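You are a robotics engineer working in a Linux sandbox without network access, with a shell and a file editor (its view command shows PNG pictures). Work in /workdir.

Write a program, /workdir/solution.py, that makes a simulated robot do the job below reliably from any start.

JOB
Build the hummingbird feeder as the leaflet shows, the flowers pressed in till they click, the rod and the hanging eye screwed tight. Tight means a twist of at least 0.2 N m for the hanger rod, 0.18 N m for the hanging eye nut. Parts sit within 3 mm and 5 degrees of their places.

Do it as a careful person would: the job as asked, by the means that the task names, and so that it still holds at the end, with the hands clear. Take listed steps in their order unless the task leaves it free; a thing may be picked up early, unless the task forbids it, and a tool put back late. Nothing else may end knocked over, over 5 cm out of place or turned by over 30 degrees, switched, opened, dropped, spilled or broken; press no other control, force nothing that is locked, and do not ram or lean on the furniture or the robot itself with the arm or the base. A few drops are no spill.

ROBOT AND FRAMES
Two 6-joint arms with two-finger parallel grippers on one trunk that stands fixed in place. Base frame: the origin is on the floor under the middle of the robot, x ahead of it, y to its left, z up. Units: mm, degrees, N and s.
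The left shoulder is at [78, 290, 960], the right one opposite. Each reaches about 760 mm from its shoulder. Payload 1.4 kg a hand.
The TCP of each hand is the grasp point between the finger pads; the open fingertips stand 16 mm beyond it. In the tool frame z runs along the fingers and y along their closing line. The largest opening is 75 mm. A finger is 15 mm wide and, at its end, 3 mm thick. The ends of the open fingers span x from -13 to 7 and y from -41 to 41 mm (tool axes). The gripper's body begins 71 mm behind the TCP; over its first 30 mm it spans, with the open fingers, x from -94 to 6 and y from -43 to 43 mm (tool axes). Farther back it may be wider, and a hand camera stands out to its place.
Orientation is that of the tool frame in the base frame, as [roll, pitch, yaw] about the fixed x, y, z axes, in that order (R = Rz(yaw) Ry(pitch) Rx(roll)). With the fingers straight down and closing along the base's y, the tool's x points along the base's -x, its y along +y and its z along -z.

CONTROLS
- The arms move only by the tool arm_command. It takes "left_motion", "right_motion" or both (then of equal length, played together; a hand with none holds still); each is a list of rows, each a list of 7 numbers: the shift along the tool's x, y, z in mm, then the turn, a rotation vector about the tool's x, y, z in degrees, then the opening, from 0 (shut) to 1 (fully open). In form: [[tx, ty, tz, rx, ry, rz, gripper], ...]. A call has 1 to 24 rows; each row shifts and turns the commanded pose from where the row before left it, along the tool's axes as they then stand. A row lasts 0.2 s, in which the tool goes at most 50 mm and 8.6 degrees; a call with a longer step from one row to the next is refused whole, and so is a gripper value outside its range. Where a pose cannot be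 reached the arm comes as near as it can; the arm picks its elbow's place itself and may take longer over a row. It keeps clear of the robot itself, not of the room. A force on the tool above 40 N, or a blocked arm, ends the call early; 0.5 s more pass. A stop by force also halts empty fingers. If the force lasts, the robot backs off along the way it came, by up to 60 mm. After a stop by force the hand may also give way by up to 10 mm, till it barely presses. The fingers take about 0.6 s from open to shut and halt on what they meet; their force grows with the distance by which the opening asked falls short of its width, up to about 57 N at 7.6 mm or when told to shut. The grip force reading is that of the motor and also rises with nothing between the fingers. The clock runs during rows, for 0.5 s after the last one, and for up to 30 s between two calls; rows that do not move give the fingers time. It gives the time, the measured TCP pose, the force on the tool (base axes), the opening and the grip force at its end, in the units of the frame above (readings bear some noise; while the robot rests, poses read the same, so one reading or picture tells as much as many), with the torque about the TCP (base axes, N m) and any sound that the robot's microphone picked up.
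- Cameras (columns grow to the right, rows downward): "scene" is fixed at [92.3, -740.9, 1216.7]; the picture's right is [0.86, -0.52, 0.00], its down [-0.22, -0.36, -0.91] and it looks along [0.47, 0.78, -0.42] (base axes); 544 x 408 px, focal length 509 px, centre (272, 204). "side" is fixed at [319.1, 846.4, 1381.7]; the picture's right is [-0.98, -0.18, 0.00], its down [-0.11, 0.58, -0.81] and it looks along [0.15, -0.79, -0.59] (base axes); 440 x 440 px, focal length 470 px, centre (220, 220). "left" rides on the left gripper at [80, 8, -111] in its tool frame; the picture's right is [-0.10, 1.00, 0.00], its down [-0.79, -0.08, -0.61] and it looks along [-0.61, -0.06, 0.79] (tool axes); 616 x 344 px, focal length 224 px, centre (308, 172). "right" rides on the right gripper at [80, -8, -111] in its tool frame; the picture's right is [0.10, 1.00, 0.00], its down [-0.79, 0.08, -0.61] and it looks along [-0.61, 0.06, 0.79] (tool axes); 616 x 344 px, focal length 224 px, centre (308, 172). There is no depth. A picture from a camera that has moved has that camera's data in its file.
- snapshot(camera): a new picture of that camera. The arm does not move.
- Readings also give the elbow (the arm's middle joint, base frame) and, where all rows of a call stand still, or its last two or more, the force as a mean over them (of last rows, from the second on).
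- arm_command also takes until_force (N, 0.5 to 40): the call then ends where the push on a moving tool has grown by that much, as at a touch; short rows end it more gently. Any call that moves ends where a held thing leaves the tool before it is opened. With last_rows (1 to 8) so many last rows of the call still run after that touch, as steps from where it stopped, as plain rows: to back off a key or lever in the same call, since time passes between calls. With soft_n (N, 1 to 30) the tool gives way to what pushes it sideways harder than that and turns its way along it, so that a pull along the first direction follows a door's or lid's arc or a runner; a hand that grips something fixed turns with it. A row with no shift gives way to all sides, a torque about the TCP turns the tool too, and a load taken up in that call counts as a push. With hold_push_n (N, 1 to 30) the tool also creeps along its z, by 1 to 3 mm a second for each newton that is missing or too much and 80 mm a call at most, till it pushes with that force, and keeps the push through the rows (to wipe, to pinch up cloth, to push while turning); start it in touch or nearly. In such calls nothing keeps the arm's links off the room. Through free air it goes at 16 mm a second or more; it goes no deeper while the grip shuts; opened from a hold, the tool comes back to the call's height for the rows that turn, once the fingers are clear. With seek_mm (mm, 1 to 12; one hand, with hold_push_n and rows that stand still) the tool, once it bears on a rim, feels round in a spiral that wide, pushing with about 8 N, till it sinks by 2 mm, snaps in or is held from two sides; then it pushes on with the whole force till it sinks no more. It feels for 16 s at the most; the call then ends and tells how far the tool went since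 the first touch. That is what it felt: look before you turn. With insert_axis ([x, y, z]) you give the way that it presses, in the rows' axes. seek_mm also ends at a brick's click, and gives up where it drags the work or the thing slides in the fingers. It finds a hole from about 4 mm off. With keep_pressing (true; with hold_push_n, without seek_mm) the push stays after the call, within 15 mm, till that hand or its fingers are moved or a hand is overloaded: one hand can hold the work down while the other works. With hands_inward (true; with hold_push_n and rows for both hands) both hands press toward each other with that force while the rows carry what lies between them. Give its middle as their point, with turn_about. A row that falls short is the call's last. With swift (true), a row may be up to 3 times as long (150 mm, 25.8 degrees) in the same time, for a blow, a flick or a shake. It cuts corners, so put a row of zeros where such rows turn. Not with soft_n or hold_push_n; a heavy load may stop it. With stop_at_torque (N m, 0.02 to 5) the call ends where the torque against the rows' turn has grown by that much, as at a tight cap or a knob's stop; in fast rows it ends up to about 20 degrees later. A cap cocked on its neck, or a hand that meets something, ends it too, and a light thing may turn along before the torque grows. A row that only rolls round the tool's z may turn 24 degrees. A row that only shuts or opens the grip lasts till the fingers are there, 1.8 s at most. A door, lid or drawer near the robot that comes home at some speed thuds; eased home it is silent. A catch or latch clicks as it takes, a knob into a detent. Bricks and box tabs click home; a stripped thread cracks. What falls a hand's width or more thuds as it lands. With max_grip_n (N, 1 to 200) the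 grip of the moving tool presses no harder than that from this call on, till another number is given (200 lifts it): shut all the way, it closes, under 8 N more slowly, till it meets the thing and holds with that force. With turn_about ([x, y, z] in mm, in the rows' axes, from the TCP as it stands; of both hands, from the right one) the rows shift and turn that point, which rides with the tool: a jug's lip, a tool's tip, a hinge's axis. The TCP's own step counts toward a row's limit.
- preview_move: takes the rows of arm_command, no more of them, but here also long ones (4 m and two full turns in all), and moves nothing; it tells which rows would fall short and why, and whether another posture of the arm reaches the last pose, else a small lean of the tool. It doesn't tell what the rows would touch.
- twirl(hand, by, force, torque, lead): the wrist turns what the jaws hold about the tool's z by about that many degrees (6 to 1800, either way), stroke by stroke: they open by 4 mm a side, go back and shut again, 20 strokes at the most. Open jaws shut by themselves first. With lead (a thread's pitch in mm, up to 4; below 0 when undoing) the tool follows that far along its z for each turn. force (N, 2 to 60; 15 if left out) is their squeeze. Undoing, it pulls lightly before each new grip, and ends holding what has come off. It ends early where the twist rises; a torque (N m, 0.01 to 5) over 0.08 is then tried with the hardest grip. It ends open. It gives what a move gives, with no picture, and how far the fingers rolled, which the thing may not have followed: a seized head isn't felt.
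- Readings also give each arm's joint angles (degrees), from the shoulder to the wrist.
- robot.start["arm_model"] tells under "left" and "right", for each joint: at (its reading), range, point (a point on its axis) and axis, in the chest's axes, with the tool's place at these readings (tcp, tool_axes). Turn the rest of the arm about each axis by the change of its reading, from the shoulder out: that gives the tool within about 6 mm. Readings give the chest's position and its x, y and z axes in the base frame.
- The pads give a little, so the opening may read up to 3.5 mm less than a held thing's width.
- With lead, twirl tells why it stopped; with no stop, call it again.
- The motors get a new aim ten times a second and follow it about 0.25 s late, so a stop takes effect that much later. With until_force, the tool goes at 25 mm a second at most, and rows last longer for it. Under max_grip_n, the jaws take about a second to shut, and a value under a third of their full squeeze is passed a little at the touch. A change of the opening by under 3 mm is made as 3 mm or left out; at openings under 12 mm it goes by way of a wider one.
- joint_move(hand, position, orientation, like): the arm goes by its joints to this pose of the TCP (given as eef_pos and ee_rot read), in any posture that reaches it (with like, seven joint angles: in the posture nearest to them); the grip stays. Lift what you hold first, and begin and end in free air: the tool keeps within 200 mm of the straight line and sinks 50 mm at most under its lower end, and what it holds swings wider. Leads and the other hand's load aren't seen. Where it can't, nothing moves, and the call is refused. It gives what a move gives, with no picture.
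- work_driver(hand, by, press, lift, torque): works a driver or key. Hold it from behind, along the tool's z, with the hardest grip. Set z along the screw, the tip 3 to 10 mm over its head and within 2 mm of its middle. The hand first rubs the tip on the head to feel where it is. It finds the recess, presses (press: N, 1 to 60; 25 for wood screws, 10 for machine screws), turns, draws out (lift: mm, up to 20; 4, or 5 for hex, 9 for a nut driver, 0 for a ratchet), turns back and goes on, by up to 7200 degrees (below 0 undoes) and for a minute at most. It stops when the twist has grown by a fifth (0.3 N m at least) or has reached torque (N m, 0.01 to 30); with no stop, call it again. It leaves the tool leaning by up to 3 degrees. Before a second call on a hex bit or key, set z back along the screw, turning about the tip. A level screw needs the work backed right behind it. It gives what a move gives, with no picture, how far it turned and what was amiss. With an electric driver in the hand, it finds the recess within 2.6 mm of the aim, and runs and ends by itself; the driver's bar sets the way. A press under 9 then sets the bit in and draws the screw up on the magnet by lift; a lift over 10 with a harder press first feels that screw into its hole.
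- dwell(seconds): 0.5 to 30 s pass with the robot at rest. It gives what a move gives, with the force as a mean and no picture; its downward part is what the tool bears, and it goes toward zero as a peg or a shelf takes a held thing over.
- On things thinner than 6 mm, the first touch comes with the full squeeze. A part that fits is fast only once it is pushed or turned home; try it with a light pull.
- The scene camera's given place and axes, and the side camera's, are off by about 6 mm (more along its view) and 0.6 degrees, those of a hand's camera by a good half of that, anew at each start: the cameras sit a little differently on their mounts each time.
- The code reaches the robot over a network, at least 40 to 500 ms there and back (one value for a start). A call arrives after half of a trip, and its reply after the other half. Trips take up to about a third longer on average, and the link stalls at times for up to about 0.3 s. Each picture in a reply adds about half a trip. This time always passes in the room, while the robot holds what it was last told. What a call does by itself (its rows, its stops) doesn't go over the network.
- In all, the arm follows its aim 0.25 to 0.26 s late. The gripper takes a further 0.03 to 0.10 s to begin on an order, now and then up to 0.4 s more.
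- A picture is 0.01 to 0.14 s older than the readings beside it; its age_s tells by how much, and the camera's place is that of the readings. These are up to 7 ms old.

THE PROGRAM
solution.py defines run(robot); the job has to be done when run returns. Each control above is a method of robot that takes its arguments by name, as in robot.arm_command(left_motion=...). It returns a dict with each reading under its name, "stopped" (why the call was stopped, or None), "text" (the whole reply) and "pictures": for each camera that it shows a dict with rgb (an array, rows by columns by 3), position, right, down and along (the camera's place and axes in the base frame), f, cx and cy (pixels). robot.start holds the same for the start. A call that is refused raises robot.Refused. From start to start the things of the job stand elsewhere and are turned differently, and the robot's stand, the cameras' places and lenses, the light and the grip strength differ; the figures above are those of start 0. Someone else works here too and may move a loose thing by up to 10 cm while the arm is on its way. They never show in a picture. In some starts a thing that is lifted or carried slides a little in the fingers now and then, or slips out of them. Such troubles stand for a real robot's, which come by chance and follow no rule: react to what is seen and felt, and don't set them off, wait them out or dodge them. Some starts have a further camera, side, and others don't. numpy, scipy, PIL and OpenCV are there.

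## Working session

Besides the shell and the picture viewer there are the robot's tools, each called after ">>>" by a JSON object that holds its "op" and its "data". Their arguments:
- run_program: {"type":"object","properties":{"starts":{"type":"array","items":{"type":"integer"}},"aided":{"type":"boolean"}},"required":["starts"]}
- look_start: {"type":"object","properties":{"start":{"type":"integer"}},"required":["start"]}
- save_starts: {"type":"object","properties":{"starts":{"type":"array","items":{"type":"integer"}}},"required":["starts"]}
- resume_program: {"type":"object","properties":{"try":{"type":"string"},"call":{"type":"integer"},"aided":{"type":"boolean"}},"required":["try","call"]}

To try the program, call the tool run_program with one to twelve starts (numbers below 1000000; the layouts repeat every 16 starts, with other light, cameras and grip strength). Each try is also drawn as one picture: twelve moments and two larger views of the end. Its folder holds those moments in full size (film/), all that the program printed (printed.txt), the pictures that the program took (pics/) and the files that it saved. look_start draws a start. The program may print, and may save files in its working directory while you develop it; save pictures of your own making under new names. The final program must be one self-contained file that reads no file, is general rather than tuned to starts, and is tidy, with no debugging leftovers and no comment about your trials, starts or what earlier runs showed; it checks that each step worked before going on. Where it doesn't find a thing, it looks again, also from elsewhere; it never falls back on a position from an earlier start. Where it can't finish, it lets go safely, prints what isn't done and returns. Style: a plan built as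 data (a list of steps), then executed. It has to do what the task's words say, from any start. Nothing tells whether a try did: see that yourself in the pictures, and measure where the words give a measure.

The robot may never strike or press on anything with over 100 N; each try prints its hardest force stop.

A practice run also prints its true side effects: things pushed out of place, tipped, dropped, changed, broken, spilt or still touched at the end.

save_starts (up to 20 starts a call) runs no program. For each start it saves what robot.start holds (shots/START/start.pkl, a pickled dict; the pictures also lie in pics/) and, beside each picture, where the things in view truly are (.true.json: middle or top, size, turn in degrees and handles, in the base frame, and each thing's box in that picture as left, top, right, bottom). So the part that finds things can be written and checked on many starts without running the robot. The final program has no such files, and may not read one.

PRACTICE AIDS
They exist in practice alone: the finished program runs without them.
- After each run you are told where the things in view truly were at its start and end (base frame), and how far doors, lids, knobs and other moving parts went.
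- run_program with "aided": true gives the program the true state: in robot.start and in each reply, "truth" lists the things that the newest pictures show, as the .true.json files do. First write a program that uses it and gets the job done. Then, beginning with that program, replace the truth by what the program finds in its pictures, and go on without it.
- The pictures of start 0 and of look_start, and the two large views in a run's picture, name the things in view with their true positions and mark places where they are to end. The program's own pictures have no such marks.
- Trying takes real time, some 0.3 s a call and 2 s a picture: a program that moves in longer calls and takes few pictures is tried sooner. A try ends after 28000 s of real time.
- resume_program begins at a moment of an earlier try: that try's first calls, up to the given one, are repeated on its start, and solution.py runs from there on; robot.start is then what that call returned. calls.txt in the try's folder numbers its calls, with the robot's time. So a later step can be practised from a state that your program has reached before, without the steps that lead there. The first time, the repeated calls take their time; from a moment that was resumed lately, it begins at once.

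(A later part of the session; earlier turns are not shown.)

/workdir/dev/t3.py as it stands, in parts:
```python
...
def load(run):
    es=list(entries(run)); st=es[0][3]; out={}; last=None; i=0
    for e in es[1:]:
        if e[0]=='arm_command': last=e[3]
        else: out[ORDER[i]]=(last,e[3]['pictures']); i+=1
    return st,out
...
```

```bash
cd /workdir/dev; cat src/j_fitting.py
```

```text
# ---------------------------------------------------------------- fitting parts

# What a part sits on and how high in that one's frame; how far above that it meets its hole or pin, with which
# height of its own; from how high it comes; how well it must be aimed; how far the fingers may lean; the turns it
# may have; and where it comes to rest before it is pressed or screwed on.
Seat = namedtuple('Seat', 'on height mouth aim clear tolerance lean turns rest', defaults=[AZIMUTHS, 0.0])
SEATS = {'cover': Seat('basin', 29.0, 34.0, 5.0, 55, 1.0, 40), 'ring': Seat('cover', 9.0, 18.8, 0.0, 45, 1.2, 40, AZIMUTHS[::6]),
         'flower': Seat('cover', 1.0, 8.0, 0.0, 30, 0.9, 22, rest=1.3), 'rod': Seat('basin', 56.8, 11.2, 0.0, 33, 0.9, 22, rest=8.8),
         'roof': Seat('rod', 57.0, 59.0, 22.5, 100, 1.2, 32), 'cup': Seat('rod', 100.2, 38.3, 0.0, 60, 0.9, 25),
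         'nut': Seat('rod', 127.9, 10.6, 0.0, 32, 0.9, 22, rest=8.2)}
THREADED = ('rod', 'nut')
PECKS = 1.8 * np.r_[np.zeros((2, 3)), around([0, 180, 90, 270])]
AWKWARD = 6.0
EASY_REACH = 455.0


class Mount:
    """A part on its way onto its seat. Heights count from where it is to end."""

    def __init__(self, part, port=None):
        self.part, self.port, self.seat, self.turn = part, port, SEATS[part.kind], 0.0
        self.offset = self.seat.height * UP + (0 if port is None else PORT_RADIUS * around(90.0 * port))
        self.keyed = len(self.seat.turns) < len(AZIMUTHS)

    def pose(self, height=0.0):
        return self.part.world.parts[self.seat.on].pose @ frame(self.offset + height * UP) @ spin(self.turn)

    def goal(self):
        return Goal(self.pose() @ spin(-self.turn), self.seat.turns, self.seat.clear, 60 * (self.part.kind in THREADED), True, self.seat.lean)

    def tool(self, height):
        return self.pose(height) @ inv(self.part.local)

    @property
    def point(self):
        return put(self.part.pose, self.seat.aim * UP)

    @property
    def mouth(self):
        return put(self.pose(self.seat.mouth), self.seat.aim * UP)

    @property
    def height(self):
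        return put(inv(self.pose()), self.point)[2] - self.seat.aim

    @property
    def aside(self):
        return norm(put(inv(self.pose()), self.point)[:2])

    @property
    def tilt(self):
        return angle(self.part.pose[:3, 2], self.pose()[:3, 2])

    @property
    def askew(self):
        return heading(self.part.pose[:3, 0] @ self.pose()[:3, :3])

    def entered(self):
        return self.height < self.seat.mouth - min(3.0, 0.6 * (self.seat.mouth - self.seat.rest))

    def seated(self):
        return self.aside < 3 and self.tilt < 4 and self.height < self.seat.rest + 2.5 and (not self.keyed or abs(self.askew) < 4)


class Handler(Looker):
    """Takes parts and sets them down."""

    def __init__(self, robot):
        super().__init__(robot)
        self.homes, self.site = {}, None

    def choose(self, part, pose, goal, extra=np.zeros((0, 3))):
        """The best grasp of either hand that takes the part from the pose to the goal."""
        others = np.r_[self.left.obstacles(skip=[part], arms=False), extra]
        found = [best_grasp(hand, part, pose, goal, others) for hand in self.hands]
        return min((grasp for grasp in found if grasp), key=lambda grasp: grasp.cost, default=None)

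    def stretch(self, point):
        """How far the nearer arm has to reach out for the point."""
        return min(norm((point - hand.chain.points[0])[:2]) for hand in self.hands)

    def wide_parts(self, *kinds):
        """Points on parts of the feeder as they will sit where it is finished."""
        heights = {'basin': 0, 'ring': 38, 'rod': 57, 'roof': 114}
        site = self.basin.place if self.site is None else self.site
        return np.concatenate([SHAPES[kind].cloud + site + heights[kind] * UP for kind in kinds])

    def rests(self, part, pose):
        """The ways to set down a part that has the pose, upright or as it lies: where it is, or where a wide part first stood."""
        others = np.r_[self.left.obstacles(skip=[part], arms=False), self.wide_parts('basin', 'ring')]
        others = others[others[:, 2] < self.world.board + 70, :2]
        own = np.append(put(pose, part.shape.middle)[:2], put(pose, part.shape.cloud)[:, 2].min())
        spots = [own]
        for other, home in self.homes.items():
            spare = min(other.shape.radius - part.shape.radius - 10, 0.55 * other.shape.radius)
            ways = around([heading(hand.chain.points[0] - home) for hand in self.hands] + [0, 90, 270])
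            spots += [home, *home + spare * ways] if spare > 15 else [home] if spare > -18 else []
        for spot in spots:
            free = norm(others - spot[:2]).min() - 3
            if free > part.shape.radius:
                yield Goal(frame(spot), AZIMUTHS, 30, rights=40 * (part.kind == 'nut' and not upright(pose)))
            for turn in AZIMUTHS[::3] if free > part.shape.size and not upright(pose) else ():
                yield Goal(frame(spot) @ spin(turn) @ frame(-own) @ pose, [0.0], 30)

    def relay(self, part, goal, limit=np.inf):
        """Moves the part to a spot from which it goes to the goal at a cost under the limit. Returns whether there was one."""
        options, shoulder = [], min((hand.chain.points[0] for hand in self.hands), key=lambda point: norm(point - goal.pose[:3, 3]))
        rests = sorted(self.rests(part, part.pose), key=lambda rest: norm(rest.pose[:3, 3] - shoulder) + 1000 * (not upright(rest.pose)))
        for rest in rests:
            first = self.choose(part, part.pose, rest)
            second = first and self.choose(part, rest.pose, goal)
            if second and second.cost < limit:
                options.append((second.cost + first.cost / 2, first, rest))
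                if len(options) == 6 or second.cost + first.cost < AWKWARD:
                    break
        if options:
            cost, first, rest = min(options, key=lambda option: option[0])
            self.trace('relay', part.kind, first.hand.side, first.cost, cost - first.cost / 2, rest.pose[:3, 3], upright(rest.pose))
            self.take(part, first)
            self.set_down(first.hand, rest)
        return bool(options)

    def fetch(self, part, mounts):
        """Takes the part with the grasp that best suits one of the mounts. Returns the hand and that mount."""
        if part.carried:
            return part.parent, mounts[0]
        for last in (False, False, False, True):
            self.locate(part)
            options = [(grasp, mount) for mount in mounts for grasp in [self.choose(part, part.pose, mount.goal())] if grasp]
            grasp, mount = min(options, key=lambda option: option[0].cost, default=(None, mounts[0]))
            self.trace('fetch', part.kind, part.place, grasp and (grasp.hand.side, round(grasp.cost, 1), round(angle(grasp.tool[:3, 2], -UP))))
            if last or grasp and grasp.cost < AWKWARD or not self.relay(part, mount.goal(), grasp.cost - 2.5 if grasp else np.inf):
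                break
        if grasp is None:
            raise Trouble('no hand gets the %s to its seat' % part.kind)
        self.take(part, grasp)
        return grasp.hand, mount

    def take(self, part, grasp):
        hand, planned = grasp.hand, part.pose
        hand.grip = grasp.opening / OPEN
        self.make_room(hand, planned @ grasp.tool)
        outside = hand.outside(planned @ grasp.tool, 50)
        self.move(hand, outside)
        for back in (50, 18):
            picture = hand.picture()
            if not self.study(picture, [part]) and (back > 20 or self.world.outline(picture, part, 8)[1] > 0.6):
                part.sure = False
                raise Trouble('the %s is not where it was' % part.kind)
            if back > 20:
                way = gap(planned @ grasp.tool, outside)
                hand.line(moved(part.pose @ grasp.tool, way * 18 / max(18, norm(way[:3]))), speed=70)
        self.close_in(hand, part.pose @ grasp.tool)
        if part.parent is None and part.pose[2, 2] > 0.999 and part.shape.radius > 50:
            self.homes.setdefault(part, part.place)
        self.grasp(hand, part)
        self.lift(hand)
        self.look(hand, part)
        self.trace('took', part.kind, hand.width, gap(inv(grasp.tool), part.local))

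    def lift(self, hand, height=30):
        """Lifts the held part straight up; off the build, far enough to clear it."""
        part = hand.held
        if part is not self.basin and norm((part.place - self.basin.place)[:2]) < 60:
            height = max(5, SEATS[part.kind].clear - Mount(part).height)
        hand.line(raised(hand.pose, height))

    def close_in(self, hand, pose, tolerance=1.8):
        for speed in (70, 40, 40):
            if norm(gap(hand.pose, pose)[:3]) > tolerance:
                hand.line(pose, speed=speed)

    def pinch(self, hand, hold):
        hand.set_fingers(0, hold.force)
        return abs(hand.width - hold.width + 1) < 4

    def grasp(self, hand, part):
        """Shuts the fingers on a round part, which centres it between them."""
        hold, opening = HOLDS[part.kind], hand.width
        if not self.pinch(hand, hold):
            self.trace('missed', hand.width)
            hand.set_fingers(opening)
            part.sure = False
            raise Trouble('the fingers missed the %s' % part.kind)
        hand.held, hand.held_width, hand.taken_at, hand.sounds, part.level = part, hand.width, part.pose, '', False
        part.hand_to(hand)
        part.loosen([0.7, 3, 0.7, 4, 1.5, 0.5])
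        local, rows = part.local, np.zeros((2, len(self.world.state)))
        rows[0, part.at] = lever(local[:3, 2] * hold.height)[1] / 0.4
        rows[1, part.at[3:]] = np.cross(local[:3, 2], (0, 1, 0)) / 1.5
        self.world.learn(rows, -np.array([put(local, hold.height * UP)[1] / 0.4, np.degrees(local[1, 2]) / 1.5]))

    def let_go(self, hand, parent):
        """Eases off, opens the fingers and draws them away."""
        part, hand.held = hand.held, None
        part.hand_to(parent)
        part.loosen([1.5, 1.5, 2, 1.5, 1.5, 1.5])
        hand.queue([hand.slack] * 2)
        hand.set_fingers(hand.width + 14)
        hand.withdraw()

    def set_down(self, hand, goal):
        part, turn = hand.held, best_turn(hand, goal)
        if turn is None:
            raise Trouble('the %s cannot be set down there' % part.kind)
        pose = goal.pose @ spin(turn)
        self.move(hand, raised(pose, 28) @ inv(righted(hand, goal)))
        self.look(hand, part, self.built()[0])
        part.put_at(righted(hand, goal))
        hand.line(raised(pose, 8) @ inv(part.local), speed=50)
        hand.dip(part.place, part.place[2] - pose[2, 3] + 3)
        self.let_go(hand, None)

    def put_away(self, hand):
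        """Sets down what the hand holds at a free spot, or else where it was taken."""
        self.lift(hand, 10)
        rests = self.rests(hand.held, hand.taken_at) if hand.held is not self.basin else ()
        self.set_down(hand, next((rest for rest in rests if best_turn(hand, rest) is not None), Goal(hand.taken_at, AZIMUTHS, 30)))

    def clear_space(self):
        """Picks the site for finishing the feeder, and moves those parts away that no hand could take once it grows there."""
        small = [part for part in self.world.things() if part.parent is None and part.shape.radius < 30]
        costs = {part: self.choose(part, part.pose, Goal(part.pose, [0.0], 30)) for part in small}
        hemmed_in = any(costs[part] is None and norm(part.place - self.basin.place) < 150 for part in small)
        home = self.homes.get(self.parts['cover'], self.basin.place)
        if hemmed_in or self.stretch(self.basin.place) > max(EASY_REACH, self.stretch(home) + 25):
            self.site = home
        for part, now in costs.items():
            wide = self.wide_parts('basin', 'ring', *(('rod', 'roof') if part.kind in ('cup', 'nut') else ()))
            if now and norm(wide - part.place).min() < 130:
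                later = self.choose(part, part.pose, Goal(part.pose, [0.0], 30), wide)
                self.trace('space', part.kind, now.cost, later and later.cost, quiet=True)
                if later is None or later.cost > now.cost + 5:
                    self.locate(part)
                    self.relay(part, Goal(frame(wide.mean(0) + 60 * UP), AZIMUTHS, 30))

    def carry_build(self):
        """Carries the build by its stud to the site where it is to be finished."""
        if self.site is not None and norm(self.basin.place - self.site) > 40:
            goal = Goal(frame(self.site), AZIMUTHS, 30)
            grasp = self.choose(self.basin, self.basin.pose, goal)
            if grasp is None:
                raise Trouble('no hand can carry the basin')
            self.trace('carry', grasp.hand.side, grasp.cost, angle(grasp.tool[:3, 2], -UP), self.site)
            self.take(self.basin, grasp)
            self.set_down(grasp.hand, goal)
            self.locate_build()
        self.site = None


class Fitter(Handler):
    """Puts parts on their seats."""

    def __init__(self, robot):
        super().__init__(robot)
        self.free_ports = [0, 1, 2, 3]

    def aim(self, hand, mount, offset):
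        """Brings the held part to where the shoulder alone can dip it into its hole, or onto its pin."""
        seat, far = mount.seat, True
        for last in [False] * 5 + [True]:
            if far:
                arc = hand.sway(mount.point)[:, 1]
                hand.line(frame(9 * arc / arc[2] + offset) @ mount.tool(seat.mouth), speed=50)
            seen = self.measure(hand, mount.part)
            miss, above = norm(hand.miss(mount.point, mount.mouth + offset)), mount.height - seat.mouth
            self.trace('aim', above, hand.miss(mount.point, mount.mouth + offset), 'tilt', mount.tilt, ''.join(part.kind[:2] for part in seen))
            far = miss > 6 or not 2.0 < above < 15 or mount.tilt > 5
            if last or not far and miss < seat.tolerance:
                return
            if not far:
                hand.trim(mount.point, mount.mouth + offset)

    def enter(self, hand, mount):
        """Dips the part; if it bears on a rim, nudges it and then rubs it about. Returns whether it may be in."""
        hand.dip(mount.point, mount.height - mount.seat.mouth + 5.5)
        for nudge in (partial(hand.press, force=6), hand.rub, None):
            self.measure(hand, mount.part)
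            self.trace('dipped', mount.height - mount.seat.mouth, 'aside', mount.aside, 'tilt', mount.tilt, true=mount.part.kind)
            if mount.entered() or mount.aside > 5 or nudge is None or nudge == hand.rub and angle(hand.pose[:3, 2], -UP) > 35:
                return mount.aside < 5 and (mount.entered() or mount.part.kind in THREADED)
            nudge(mount.point)

    def insert(self, hand, mount, finish):
        """Brings the held part over its seat and tries to start it in, until finish tells that it is home."""
        seat, turn = mount.seat, best_turn(hand, mount.goal())
        if turn is None:
            raise Trouble('the %s sits badly in the fingers' % mount.part.kind)
        mount.turn = turn
        self.watch(hand, mount.mouth, mount.tool(seat.clear), *(mount.pose() @ spin(-turn) @ inv(mount.part.local)
                                                               for turn in ((0, 50, 100) if mount.part.kind in THREADED else (0,))))
        self.move(hand, mount.tool(seat.clear))
        self.measure(hand, mount.part)
        if norm(gap(hand.pose, mount.tool(seat.clear))[:2]) > 12:
            self.move(hand, mount.tool(seat.clear))
        for offset in PECKS:
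            self.aim(hand, mount, offset)
            if self.enter(hand, mount) and finish(hand, mount):
                return
            hand.line(raised(hand.pose, max(seat.mouth + 7 - mount.height, 3)), speed=50, free=False)
        raise Trouble('the %s does not go in' % mount.part.kind)

    def lower(self, hand, mount):
        """Lowers the part as far as it goes. Returns whether it is then well in."""
        before = np.inf
        while mount.seat.rest + 1.5 < mount.height < before - 2.5:
            before = mount.height
            hand.line(mount.tool(max(before - 16, mount.seat.rest - 3)), speed=40, free=False)
            self.trace('lower', mount.height, mount.aside)
        return mount.height < mount.seat.mouth - 8

    def click(self, hand, mount):
        """Presses the flower harder and harder. Returns whether it has clicked."""
        for force in (22, 30, 37, 45):
            hand.press(mount.point, force)
            self.trace('press', force, hand.sounds, mount.height, mount.aside)
            if 'snap' in hand.sounds:
                return True
            self.measure(hand, mount.part)
            if not mount.entered():
                break
        return False

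    def on_seat(self, mount, eyes):
        """Looks at a part that has been let go. Returns whether it is seen on its seat."""
        part, pictures = mount.part, [eye.picture() for eye in eyes]
        for picture in pictures:
            self.study(picture, self.built())

        def trial(local):
            part.put_at(local, [1.2, 1.2, 3, 2, 2, 3])
            return max([self.world.track(picture, part, 1.0) for picture in pictures])
        resting = inv(self.basin.pose) @ mount.pose(mount.seat.rest)
        part.sure = bool(self.world.best_of(part, [partial(trial, local) for local in (resting, part.local)], 0.4, 0.7))
        self.trace('released', part.sure, mount.height, mount.aside, mount.tilt, mount.askew, mount.seated(), true=part.kind)
        if not part.sure:
            part.put_at(resting, [1.2, 1.2, 3, 2, 2, 3])
        return part.sure and mount.seated()

    def release(self, hand, mount):
        """Lets go of the part. Returns whether it is seen on its seat, from here or on a closer look."""
        self.let_go(hand, self.basin)
        if not mount.keyed:
            mount.turn += mount.askew
        return self.on_seat(mount, self.hands) or any(self.on_seat(mount, [eye]) for eye in self.viewers(mount.pose()[:3, 3]))

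    def fasten(self, mount):
        """From now on the part counts as mounted, square on its seat."""
        part, sideways = mount.part, [0, 1, 3, 4]
        misses = gap(part.local, inv(self.basin.pose) @ mount.pose())
        self.world.learn(np.eye(len(self.world.state))[part.at[sideways]] / 0.4, misses[sideways] / 0.4)
        part.fitted = part.sure = True

    def fit(self, name):
        """Sets a part on its seat."""
        hand, mount = self.fetch(self.parts[name], [Mount(self.parts[name])])
        self.insert(hand, mount, self.lower)
        if not self.release(hand, mount):
            raise Trouble('the %s is not on its seat' % name)
        self.fasten(mount)

    def click_in(self):
        """Presses one more flower into a port until it clicks. Those near the arms go first and leave room for the others."""
        flower = min((self.parts[name] for name in FLOWERS if not self.parts[name].fitted),
                     key=lambda part: (not part.carried, not part.known, self.stretch(part.place)))
        hand, mount = self.fetch(flower, [Mount(flower, port) for port in self.free_ports])
        self.insert(hand, mount, self.click)
        self.free_ports.remove(mount.port)
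        try:
            self.release(hand, mount)
        finally:
            self.fasten(mount)
```

```bash
cd /workdir/dev; cat src/k_screwing.py src/l_plan.py src/c_pictures.py; cat e7.py mk.sh fk.sh
```

```text
# ---------------------------------------------------------------- screwing

PITCH = 1.2
TIGHT = 0.35
SWEEP = np.arange(-180, 180, 7.5)
KNOBS = {'rod': Hold(78, 23.4, 60, 4, 57), 'nut': Hold(8, 26, 1.5, 6, 57)}

# A hand holds a part with this tool pose, in the frame of the screw's axis, and turns it from start to end.
Stroke = namedtuple('Stroke', 'hand tool start end place')


def sweep(hand, axis, tool, points, width):
    """For each turn in SWEEP, how far the hand can take the tool pose clockwise about the axis from there."""
    poses = axis @ spin(SWEEP) @ tool
    q, room = hand.reach(poses)
    free = (room > 5) & (hand.clearance(poses, points, width)[0] > 2)
    linked = free & np.roll(free, 1) & (np.abs(q - np.roll(q, 1, 0)).max(1) < 16)
    return 7.5 * np.array([next(k for k in range(len(SWEEP)) if k == 30 or not linked[i - k]) for i in range(len(SWEEP))])


def swing(hand, axis, tool, start, end, pace, push=0.0):
    """Takes the tool about the axis from one turn to another, pace degrees a row at most; if asked, pushing down meanwhile."""
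    turns = start + np.r_[0, eased(int(1.5 * abs(end - start) / pace) + 2)[:, 0]] * (end - start)
    if not hand.follow(hand.reach(axis @ spin(turns) @ tool)[0], free=not push, push=push):
        raise Trouble('the %s arm was stopped in its stroke' % hand.side)


def bear_down(hand, *pushes):
    hand.queue([hand.slack + hand.lead_for(hand.q, push) for push in pushes])


class Builder(Fitter):
    """Screws the threaded parts on. Pushing down on them keeps the basin from turning along."""

    def axis(self, part):
        """An upright frame on the screw's axis, at the foot of the part."""
        height = KNOBS[part.kind].height
        return frame(put(part.pose, height * UP) - height * UP)

    def start_thread(self, hand, mount):
        """Gives the held part its first turn. Returns whether it then withstands a light pull."""
        part = mount.part
        axis = frame(mount.pose(mount.height)[:3, 3])
        tool = inv(axis) @ hand.pose
        span = sweep(hand, axis, tool, hand.obstacles(), hand.width)[len(SWEEP) // 2]
        bear_down(hand, 2, 4)
        swing(hand, axis, tool, 0, -span, 14, push=4.0)
        hand.send([hand.slack] * 2)
        self.measure(hand, part)
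        pose, before = hand.pose, mount.height
        hand.line(raised(pose, 15), speed=40, free=False)
        self.basin.loosen([2, 2, 4, 1, 1, 4])
        self.measure(hand, part)
        holds = mount.height < min(before + 4.5, mount.seat.mouth + 2)
        self.trace('pull', span, 'before', before, 'after', mount.height, 'rose', hand.pose[2, 3] - pose[2, 3], holds, true=part.kind)
        if holds:
            hand.line(raised(pose, -1), speed=40, free=False)
            self.basin.loosen([2, 2, 4, 1, 1, 4])
        self.basin.level = False
        return holds

    def screw_on(self, name):
        """Starts a threaded part on its thread."""
        hand, mount = self.fetch(self.parts[name], [Mount(self.parts[name])])
        self.insert(hand, mount, self.start_thread)
        if not self.release(hand, mount) and not (mount.part.sure and mount.tilt < 10):
            raise Trouble('the %s does not stay on its thread' % name)
        self.fasten(mount)

    def best_stroke(self, part):
        """The longest stroke that either hand can make, steep ones preferred."""
        hold, axis, others, options = KNOBS[part.kind], self.axis(part), self.left.obstacles(skip=[part], arms=False), []
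        pitches = np.arange(0, 61, 7.5)
        for hand in self.hands:
            for pitch, tool in zip(pitches, grips(hold, pitches)[0]):
                spans = sweep(hand, axis, tool, others, hold.width + 16)
                start = SWEEP[spans.argmax()]
                options.append((spans.max() - 1.5 * abs(pitch - 5), Stroke(hand, tool, start, start - spans.max(), part.place)))
        stroke = max(options, key=lambda option: option[0])[1]
        self.trace('stroke', stroke.hand.side, angle(stroke.tool[:3, 2], -UP), stroke.start, stroke.end)
        if stroke.start - stroke.end < 30:
            raise Trouble('no hand can turn the %s' % part.kind)
        return stroke

    def get_ready(self, part, stroke):
        """Keeps to the stroke while the build stays where it was planned; else takes a hand to the start of a new one."""
        if stroke and norm((part.place - stroke.place)[:2]) < 10:
            return stroke
        if stroke:
            stroke.hand.withdraw()
        stroke = self.best_stroke(part)
        hand, poses = stroke.hand, self.axis(part) @ spin(np.linspace(stroke.start, stroke.end, 6)) @ stroke.tool
        hand.grip = (KNOBS[part.kind].width + 16) / OPEN
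        self.watch(hand, part.place, *poses)
        self.move(hand, hand.outside(poses[0]))
        self.measure(hand, part)
        return stroke

    def regrip(self, stroke, part):
        """Grips the part at the start of the stroke. Returns its axis."""
        axis = self.axis(part)
        self.close_in(stroke.hand, axis @ spin(stroke.start) @ stroke.tool, 2.5)
        if not self.pinch(stroke.hand, KNOBS[part.kind]):
            self.trace('missed', stroke.hand.width)
            raise Trouble('the fingers missed the %s' % part.kind)
        return axis

    def swing_back(self, stroke, mount, axis, end, push):
        """Lets go at the end of a stroke, returns to its start and looks. Returns how far the build has turned along."""
        hand, part, ring = stroke.hand, mount.part, self.built()[0]
        bear_down(hand, 0.6 * push, 0.3 * push, -0.5, -0.5)
        hand.set_fingers(hand.width + 17)
        swing(hand, axis, stroke.tool, end, stroke.start, 24)
        pictures = [eye.picture() for eye in (hand, self.other(hand))]
        along = self.world.turn_to_fit(max(pictures, key=lambda picture: self.world.outline(picture, ring, 8)[1]), ring)
        self.basin.put_at(self.basin.local @ spin(along))
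        self.basin.loosen([1.5, 1.5, 0, 0, 0, 2])
        sunk = np.clip(mount.height, 0, (stroke.start - end) / 360 * PITCH)
        part.put_at(raised(part.local, -sunk) @ spin(end - stroke.start - along))
        part.loosen([0, 0, 0.6, 0, 0, 8 * bool(part.shape.symmetry)])
        seen = [self.study(picture, [*self.built(), part]) for picture in pictures]
        self.trace('seen', [''.join(mark.kind[:2] for mark in marks) for marks in seen], quiet=True)
        if not any(seen):
            self.measure(hand, part)
        return abs(along)

    def run_down(self, stroke, mount):
        """Makes one quick stroke. Returns whether the part is near its seat, or turns the whole build along."""
        hand, axis = stroke.hand, self.regrip(stroke, mount.part)
        bear_down(hand, 4, 8)
        swing(hand, axis, stroke.tool, stroke.start, stroke.end, 18, 8.0)
        twist = hand.twist
        along = self.swing_back(stroke, mount, axis, stroke.end, 8.0)
        self.trace('stroked', mount.height, 'along', along, 'twist', twist, self.basin.place, true=mount.part.kind)
        return mount.height < 1.2 or along > 15

    def wrench(self, stroke, mount):
        """Makes one stroke leg by leg, pushing the harder the more twist is felt. Returns the twist reached."""
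        hand, axis, push, felt = stroke.hand, self.regrip(stroke, mount.part), 14.0, [0.0]
        ends = np.linspace(stroke.start, stroke.end, max(4, int((stroke.start - stroke.end) / 30)) + 1)
        for start, end in zip(ends, ends[1:]):
            push = min(push + 5 * (felt[-1] > 0.18), hand.most_push(), 32)
            bear_down(hand, *([5, 10, push] if len(felt) == 1 else [push]))
            swing(hand, axis, stroke.tool, start, end, 12, push)
            felt.append(hand.twist)
            self.trace('leg', push, felt[-1], hand.reading[hand.side + '_contact_force'], hand.most_push())
            if np.mean(felt[-2:]) > TIGHT:
                break
        along = self.swing_back(stroke, mount, axis, end, push)
        self.trace('wrenched', mount.height, 'along', along, self.basin.place, true=mount.part.kind)
        return np.mean(felt[-2:])

    def tighten(self, name):
        """Turns a started part stroke by stroke until it sits on its seat and takes a firm twist."""
        mount, stroke, near, turned, twists = Mount(self.parts[name]), None, False, 0, [0.0, 0.0]
        while turned < 14 * 360:
            stroke = self.get_ready(mount.part, stroke)
            turned += stroke.start - stroke.end
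            if not near:
                near = self.run_down(stroke, mount)
                continue
            twists.append(self.wrench(stroke, mount))
            if mount.height < 3 and (twists[-1] > TIGHT or min(twists[-3:]) > 0.7 * TIGHT):
                stroke.hand.withdraw()
                return
        raise Trouble('the %s does not get tight' % name)

    def recover(self):
        """Sets down what the hands hold and takes them clear, as far as that works."""
        for hand in self.hands:
            with suppress(Trouble, self.robot.Refused):
                if hand.held:
                    self.put_away(hand)
                hand.queue([hand.slack])
                hand.set_fingers(hand.width + 14)
                hand.withdraw()
        for hand in self.hands:
            with suppress(Trouble, self.robot.Refused):
                self.stand_aside(hand)


# ---------------------------------------------------------------- the plan

# A step that is not needed only makes the later ones easier.
Step = namedtuple('Step', 'text action arguments needed', defaults=[(), True])
PLAN = [Step('look over the table', Builder.survey, needed=False),
        Step('find the basin', Builder.locate_build),
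        Step('put the cover on the basin', Builder.fit, ['cover']),
        Step('make room around the feeder', Builder.clear_space, needed=False),
        Step('put the perch ring on the cover', Builder.fit, ['ring']),
        Step('bring the feeder within easy reach', Builder.carry_build, needed=False),
        *[Step('press in flower %d' % number, Builder.click_in) for number in (1, 2, 3, 4)],
        Step('start the hanger rod on its thread', Builder.screw_on, ['rod']),
        Step('screw the hanger rod tight', Builder.tighten, ['rod']),
        Step('slide the rain roof onto the rod', Builder.fit, ['roof']),
        Step('slide the ant moat onto the rod', Builder.fit, ['cup']),
        Step('start the hanging eye on its thread', Builder.screw_on, ['nut']),
        Step('screw the hanging eye tight', Builder.tighten, ['nut'])]
TRIES = 4


def carry_out(builder, step):
    """Tries a step, and again after whatever went wrong. Returns whether it worked."""
    for attempt in range(TRIES):
        try:
            if attempt and builder.basin.known:
                builder.locate_build()
            step.action(builder, *step.arguments)
            return True
        except (Trouble, builder.robot.Refused) as trouble:
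            print('Could not %s: %s.' % (step.text, trouble))
            builder.recover()
    return False


def run(robot):
    builder = Builder(robot)
    for index, step in enumerate(PLAN):
        if not carry_out(builder, step) and step.needed:
            print('Not done: %s.' % '; '.join(step.text for step in PLAN[index:] if step.needed))
            return
    builder.recover()
    print('The feeder is built.')


# ---------------------------------------------------------------- pictures

def colour_match(colour, rgb):
    """How much each pixel looks like the named colour, from 0 to 1."""
    r, g, b = rgb[..., 0], rgb[..., 1], rgb[..., 2]
    total, hue = r + g + b + 30, (g - b) / (np.maximum(r - b, 0) + 6)
    if colour == 'red':
        return ramp(hue, 0.36, 0.2) * ramp(r - g, 18, 36)
    if colour == 'green':
        return ramp((g - r) / total, 0, 0.06)
    if colour == 'yellow':
        return ramp((g - b) / (r + 10), 0.42, 0.55) * ramp(hue, 0.62, 0.74) * ramp((g - r) / total, 0.05, 0.02)
    return ramp(b / (np.maximum(r, g) + 5), 0.62, 0.76) * ramp(total, 150, 260)


def brassy(rgb, ground):
    """Brass has the hue of wood, but less blue than whatever lies around it."""
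    r, g, b = rgb[..., 0], rgb[..., 1], rgb[..., 2]
    hue, bluer = (g - b) / (np.maximum(r - b, 0) + 6), (ground[..., 2] + 5) / (ground[..., 0] + 15) - (b + 5) / (r + 15)
    return ramp(bluer, 0.04, 0.16) * ramp(hue, 0.2, 0.33) * ramp(r - g, -8, 4)


def yellower(rgb, ground):
    """In shadow a flower turns brown, but it stays yellower than the wood around it."""
    def tint(colour):
        return (colour[..., 1] - colour[..., 2]) / (colour[..., 0] + 20)
    return ramp(tint(rgb) - tint(ground), 0.1, 0.22) * ramp(tint(rgb), 0.36, 0.46) * ramp(rgb[..., 0] - rgb[..., 1], -12, 0)


def leaning(colour, rgb):
    """How far each pixel leans to the named colour, whatever the light; a step of 1 is a clear one."""
    r, g, b = rgb[..., 0], rgb[..., 1], rgb[..., 2]
    total = r + g + b + 20
    if colour == 'red':
        return (r - 2 * g + b) / total / 0.25
    if colour == 'green':
        return (g - r) / total / 0.1
    if colour == 'yellow':
        return (np.minimum(r, g) - b) / total / 0.08
    return (b - r) / total / 0.12


LEAST_LEANING = {'red': 0.4, 'green': -1.0, 'yellow': 1.2, 'white': -1.8}


def edge_match(look, inside, outside):
    """How much the colours on the two sides look like such an edge, from 0 to 1."""
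    if look in ('dark', 'lit'):
        brighter = np.log((outside.sum(-1) + 40) / (inside.sum(-1) + 40))
        return ramp(brighter, 0.1, 0.6) if look == 'dark' else ramp(-brighter, 0.03, 0.25)
    contrast = ramp(norm(inside - outside) / np.sqrt(np.minimum(inside.sum(-1) + outside.sum(-1) + 60, 500) / 500), 8, 45)
    if look == 'any':
        return 0.7 * contrast
    if look == 'brass':
        shines = ramp(outside[..., 0], 75, 50) * ramp(inside[..., 0] - outside[..., 0], 6, 20) * ramp(inside[..., 1] - inside[..., 2], 6, 14)
        return np.sqrt(contrast) * (0.35 + 0.65 * np.maximum(brassy(inside, outside), shines)) * (1 - 0.8 * brassy(outside, inside))
    lean = leaning(look, inside)
    step = np.maximum(ramp(lean - leaning(look, outside), 0.25, 1), 0.35 * contrast * ramp(lean - leaning(look, outside), -0.4, 0))
    return np.maximum(colour_match(look, inside) - colour_match(look, outside), step * ramp(lean - LEAST_LEANING[look], 0, 0.6))


Outline = namedtuple('Outline', 'points tangents outward looks')


def whole_outline(contours, eye, spacing):
    """Points on the contours as the eye sees them, spacing (radians) apart."""
    found = [(*contour(eye, spacing * norm(eye)), look) for look, contour in contours]
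    return Outline(*(np.concatenate([piece[i] for piece in found]) for i in range(3)),
                   np.concatenate([np.full(len(piece[0]), piece[3]) for piece in found]))


class Picture:
    """One picture of a hand's camera. Points are given in the camera's axes."""

    def __init__(self, camera, data):
        self.camera, self.rgb, self.f = camera, data['rgb'].astype(np.float32), data['f']
        self.centre, self.size = np.array([data['cx'], data['cy']]) - 0.5, np.array(self.rgb.shape[1::-1])

    @cached_property
    def smooth(self):
        return cv2.GaussianBlur(self.rgb, (0, 0), 0.7)

    @cached_property
    def ground(self):
        return cv2.medianBlur(self.smooth.astype(np.uint8), 61).astype(np.float32)

    def pixel(self, points):
        return self.centre + self.f * points[..., :2] / np.maximum(points[..., 2:], 1)

    def ray(self, pixel):
        return unit(np.append((pixel - self.centre) / self.f, 1))

    def within(self, points, border=4):
        pixel = self.pixel(points)
        return (points[..., 2] > 20) & ((pixel > border) & (pixel < self.size - 1 - border)).all(-1)

    def sample(self, pixel, exact=False):
        image, how = (self.rgb, cv2.INTER_CUBIC) if exact else (self.smooth, cv2.INTER_LINEAR)
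        return np.maximum(cv2.remap(image, pixel.astype(np.float32), None, how, borderMode=cv2.BORDER_REPLICATE), 0)

    def normals(self, C, outline):
        points = put(C, outline.points)
        pixel = self.pixel(points)
        along, out = (self.pixel(points + 0.1 * way @ C[:3, :3].T) - pixel for way in (outline.tangents, outline.outward))
        normal = unit(along[:, ::-1] * (-1, 1))
        return points, pixel, normal * np.sign((out * normal).sum(1))[:, None]

    def scores(self, C, outline, shifts, spread):
        """How well the outline, at pose C and moved by each of the shifts, lies on edges."""
        points, _, normal = self.normals(C, outline)
        points = points + shifts[:, None]
        pixel, seen = self.pixel(points), self.within(points)
        inside, outside = self.sample(pixel - spread * normal), self.sample(pixel + spread * normal)
        total = sum((edge_match(look, inside[:, k], outside[:, k]) * seen[:, k]).sum(1)
                    for look in set(outline.looks) for k in [outline.looks == look])
        return total / np.maximum(seen.sum(1), 0.6 * len(normal))

    def edges(self, pixel, normal, looks, reach):
        """Along each normal, the offset of the best edge within reach (pixels) and how good it is."""
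        offsets = np.arange(-reach - 2, reach + 2.1, 0.5)
        strip, beside = pixel[:, None] + offsets[:, None] * normal[:, None], 0.7 * normal[:, None, ::-1] * (-1, 1)
        rgb = (self.sample(strip + beside, True) + self.sample(strip - beside, True)) / 2
        slope = norm(rgb[:, 2:] - rgb[:, :-2])
        before, at, after = slope[:, 2:-4], slope[:, 3:-3], slope[:, 4:-2]
        match = np.zeros(at.shape)
        for look in set(looks):
            k = looks == look
            match[k] = edge_match(look, rgb[k, 1:-7], rgb[k, 7:-1])
        match *= (at >= before) & (at > after)
        best = np.arange(len(at)), (match * at / (at + 20) * np.exp(-0.5 * (offsets[4:-4] / reach) ** 2)).argmax(1)
        a, b, c = before[best], at[best], after[best]
        return offsets[4:-4][best[1]] + np.clip(0.25 * (a - c) / np.minimum(a - 2 * b + c, -1e-6), -0.5, 0.5), match[best]

    def blobs(self, colour):
        """Middle pixel and area of each patch of a colour, the largest first."""
        if colour == 'brass':
            match = brassy(self.smooth, self.ground) * ramp(norm(self.smooth - self.ground), 25, 45) * (self.ground[..., 0] > 50)
        else:
            match = colour_match(colour, self.smooth)
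        on_wood = self.ground[..., 0] > 1.3 * self.ground[..., 2] + 15
        if colour == 'yellow':
            match = np.maximum(match, yellower(self.smooth, self.ground) * on_wood)
        if colour == 'green':
            match = np.maximum(match, ramp(leaning(colour, self.smooth), -0.3, 0.5) * ramp(self.smooth[..., 1] - self.smooth[..., 2], 1, 6) * on_wood)
        mask = cv2.morphologyEx((match > 0.5).astype(np.uint8), cv2.MORPH_CLOSE, np.ones((3, 3)))
        _, _, stats, middles = cv2.connectedComponentsWithStats(mask)
        return [(middles[i], stats[i, 4]) for i in np.argsort(-stats[:, 4]) if i and stats[i, 4] > 12]

    def detail(self, pixel, radius):
        """How much the brightness changes around a pixel in the direction in which it changes least."""
        patch = cv2.getRectSubPix(self.smooth.sum(-1), (2 * int(radius) + 3,) * 2, tuple(pixel))
        slopes = np.reshape(np.gradient(np.log(patch + 40)), (2, -1))
        return np.sqrt(np.linalg.eigvalsh(slopes @ slopes.T / slopes.shape[1])[0]) * np.sqrt(radius / 8)
LIMIT=6600
def _print(*a): R0.say('TROUBLE',*a); os.path.exists('trouble.pkl') or open('trouble.pkl','wb').write(dumps(R0.b))
def run(robot):
    global R0
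    R0,b=fresh(robot); globals()['print']=_print
    try:
        for i,step in enumerate(PLAN):
            if 'flower' in step.text and START in SKIP: continue
            ok=carry_out(b,step); R0.mark(f'{i}'); R0.say('STEP',step.text,ok)
            if not ok and step.needed and 'flower' not in step.text: return
        b.recover(); R0.say('DONE')
    except (Exception,Timeout): R0.say(traceback.format_exc())
SKIP=(1,2,5,9,12,15)
#!/bin/bash
cd /workdir/dev; cat src/[a-y]_*.py devlib.py $1 > ../solution.py; python3 -c "import ast;ast.parse(open('/workdir/solution.py').read())"
#!/bin/bash
# fk.sh eN.py layouts... : compact dry runs
cd /workdir/dev; KEYS=${KEYS:-'TROUBLE,relay,stroke ,fetch nut,spare -'} python3 fake.py "$@" 2>&1 | grep -v "spare -[0-3]\.\|spare -0" | sed 's/np.float64//g; s/ before.*//; s/^\[[0-9 ]*\] *//' | cut -c1-130 | uniq | awk '{printf "%s; ", $0} /^==/{print ""}'
```

```bash
cd /workdir/dev; cat devlib.py; wc -l fake.py fs.py; cat fs.py; cat lg; ls /workdir/runs | tail -20
```

```text
import pickle, time, os
np.set_printoptions(precision=1,suppress=True,linewidth=200)
NAME={'basin':'nectar basin','cover':'feeder cover','ring':'perch ring','roof':'feeder rain roof','cup':'ant moat cup','rod':'hanger rod','nut':'hanging eye nut','flower':'flower port'}
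import sys,io,traceback
START=int(os.getcwd().split('start')[-1].split('_')[0]) if 'start' in os.getcwd() else 0
T0=time.time(); LIMIT=7200
class _P(pickle.Pickler):
    def persistent_id(s,o):
        if isinstance(o,Rec): return 'robot'
        if isinstance(o,type) and o.__name__ in globals() and globals()[o.__name__] is o and o.__module__==Rec.__module__: return o.__name__
class _U(pickle.Unpickler):
    def persistent_load(s,i): return s.robot if i=='robot' else globals()[i]
def dumps(o):
    f=io.BytesIO(); _P(f).dump(o); return f.getvalue()
def loads(b,robot=None):
    u=_U(io.BytesIO(b)); u.robot=robot; o=u.load()
    for h in getattr(o,'hands',()):
        if not hasattr(h,'misjudged'): h.misjudged=o.world.unknowns([0.0])[0]
        if h.trail.ndim>1: h.trail=h.trail[:,0]
    return o
class Rec:
    def __init__(s,robot,n=0): s.robot=robot; s.start=robot.start; s.Refused=robot.Refused; s.n=n; s.b=None; s.t=robot.start.get('time',0); s.truth=None; s.f=open('log.pkl','wb'); s.txt=open('log.txt','w'); s.w(('start',0,None,{k:v for k,v in robot.start.items()},None))
    def w(s,x): pickle.dump(x,s.f); s.f.flush()
    def say(s,*a): s.txt.write(' '.join(map(str,(f'[{s.n} {s.t:.0f}]',*a)))+'\n'); s.txt.flush()
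    def __getattr__(s,k):
        def call(**kw):
            if time.time()-T0>LIMIT: raise Timeout()
            pre=dumps(s.b) if k=='snapshot' and s.b and kw['camera']!='scene' else None
            r=getattr(s.robot,k)(**kw); s.n+=1; s.t=r.get('time',s.t); s.truth=r.get('truth',s.truth); s.w((k,s.n,kw,r,pre))
            if r.get('stopped'): s.say('STOPPED',r['stopped'])
            for l in r['text'].split('\n'):
                if 'sound' in l or 'heard' in l: s.say('SOUND',l)
            return r
        return call
    def mark(s,name): open(f'ck_{name}.pkl','wb').write(pickle.dumps((s.n,dumps(s.b)))); s.say('CHECKPOINT',name,'real',round(time.time()-T0),'cpu',round(time.process_time()))
    def true(s,*kinds,fresh=True):
        if fresh: s.snapshot(camera='scene')
        b=[np.array(t['centre']) for t in s.truth if t['name']==NAME['basin']]; o=[]
        for t in s.truth:
            for k in kinds:
                if t['name']==NAME[k]:
                    d=np.array(t['centre'])-(b[0]*[1,1,0]+[0,0,744] if b and k!='basin' else 0)
                    if k!='flower' or norm(d[:2])<70: o.append(f"{k} {d.astype(int).tolist()} yaw {t['yaw']:.0f} tilt {t['tilt']}")
        return ' | '.join(o)
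def resume(robot,path):
    n,b=pickle.load(open(path,'rb')); R=Rec(robot,n); R.b=loads(b,R); return R,R.b
def fresh(robot):
    R=Rec(robot); R.b=Builder(R); return R,R.b
def fmt(x): return np.round(x,1).tolist() if isinstance(x,np.ndarray) else round(float(x),2) if isinstance(x,(float,np.floating)) else x
def _tr(s,*a,quiet=False,true=None):
    R=s.robot
    if true and R.truth: a+=('TRUE',R.true(true,'basin',*(['ring'] if true in THREADED else [])))
    R.say('      .' if quiet else '   ',*map(fmt,a))
Looker.trace=Hand.trace=_tr
def rel(b,p):
    d=inv(b.basin.pose)@p.pose; return np.round(np.r_[d[:3,3],angle(d[:3,2],UP),heading(p.pose[:3,0])],1).tolist()
class Timeout(BaseException): pass
def attempt(R,b,name,f,*a,tries=3):
    for k in range(tries):
        try:
            r=f(*a); R.mark(name); return r
        except Trouble as e:
            R.say('TROUBLE',name,e); os.path.exists('trouble.pkl') or open('trouble.pkl','wb').write(dumps(b))
            try: b.recover()
            except Trouble as e: R.say('TROUBLE in recover',e)
    raise Trouble('gave up '+name)
  67 fake.py
  17 fs.py
  84 total
import sys,re
for n in sys.argv[1:]:
    o=[]; L=open(f'/tmp/fake/start{n}/log.txt').read().replace('np.float64','')
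    for l in L.split('\n'):
        l=re.sub(r'^\[[0-9 ]*\] *','',l); w=l.split()
        if not w: continue
        f=lambda s:re.findall(r'-?[0-9.]+',s)
        if w[0]=='fetch':
            m=re.search(r"\('(.).*?, \(?([0-9.]+)\)?, (-?\d+)",l); o.append(f"{w[1][:3]}:{m[1]}{m[3]}°/{m[2]}" if m else w[1][:3]+':None')
        elif w[0]=='relay': p=f(l[l.index('['):]); o.append(f"→{w[2][0]}({float(p[0]):.0f},{float(p[1]):.0f}{'' if w[-1]=='True' else ',lying'})")
        elif w[0]=='carry': o.append(f'CARRY {w[1][0]}{float(w[3]):.0f}°')
        elif w[0]=='stroke': o.append(f'[{w[1][0]}{float(w[2]):.0f}° span {float(w[3])-float(w[4]):.0f}]')
        elif w[0]=='leg' and not o[-1].startswith('max'): o.append(f'max{float(w[-1]):.0f}N')
        elif w[0]=='TROUBLE': o.append('!!'+l[18:])
        elif w[0]=='move' and float(w[-1])<-4: o.append(f'spare{w[-1]}')
        elif 'Error' in l: o.append(l)
    print(n,' '.join(o),re.findall(r'\[\d+ (\d+)\]',L)[-1]+'s')
#!/bin/bash
# lg run_start from to [width] ; Q=1 shows quiet lines
awk -v a=$2 -v b=$3 '{n=substr($1,2)+0} n>=a && n<=b' /workdir/runs/${1%_*}_start${1#*_}/log.txt | if [ -z "$Q" ]; then grep -v "^\[[0-9 ]*\]       \."; else cat; fi | sed 's/np.float64//g; s/  */ /g; s/ tilt 0\.0\b//g; s/, /,/g; s/^\[\([0-9]*\) [0-9]*\]/\1/; s/ real [0-9]* cpu [0-9]*//' | cut -c1-${4:-170}
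015_start15
015_start2
015_start3
015_start4
015_start5
015_start6
015_start7
015_start9
016_start0
016_start1
016_start11
016_start12
016_start15
016_start2
016_start3
016_start4
016_start5
016_start6
016_start7
016_start9
```

```bash
cd /workdir/dev; cat > /tmp/a.py <<'E'
import pickle,collections,re,glob
C=collections.Counter(); ex={}
for d in sorted(glob.glob('/workdir/runs/016_start*')):
    f=open(d+'/log.pkl','rb')
    while True:
        try: k,n,kw,r,pre=pickle.load(f)
        except EOFError: break
        if k!='arm_command': continue
        for l in r['text'].split('\n'):
            if re.match(r'(time|left_|right_|chest)',l): continue
            key=re.sub(r'-?[0-9.]+','#',l)[:230]
            C[key]+=1; ex.setdefault(key,[]).append((d[-7:],n))
for k,c in C.most_common(40): print(c,k,ex[k][:3])
E
python3 - < /tmp/a.py
```

```text
3170 left joints allow a turn about the tool's z of: [#, #] [('_start0', 1), ('_start0', 3), ('_start0', 9)]
593 right joints allow a turn about the tool's z of: [#, #] [('_start0', 5), ('_start0', 7), ('_start0', 21)]
259 stops so far: #, the hardest at # N [('start11', 244), ('start11', 247), ('start11', 248)]
199 stops so far: # [('start11', 183), ('start11', 186), ('start11', 187)]
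23 heard: snap [('_start0', 122), ('_start0', 150), ('_start0', 532)]
11 left hand out of reach, approached as far as the arm can: row # (row #: joint # at its end (# is at the shoulder); short by # mm and # degrees) [('_start7', 452), ('_start7', 454), ('_start7', 456)]
6 stopped in row # (left hand): the arm was blocked (hand on something outside); the commanded pose is now the measured one [('start11', 183), ('start11', 206), ('start11', 209)]
3 stopped in row # (left hand): the held thing left the tool; the commanded pose is now the measured one [('start15', 88), ('start15', 301), ('start15', 398)]
2 stopped in row # (left hand): the force on the tool passed its limit at # N (the readings are from after the stop); the commanded pose is now the measured one [('start11', 244), ('start11', 279)]
1 heard: thud [('_start5', 88)]
1 left hand out of reach, approached as far as the arm can: row # (row #: the arm would meet the other arm; short by # mm and # degrees) [('_start7', 438)]
```

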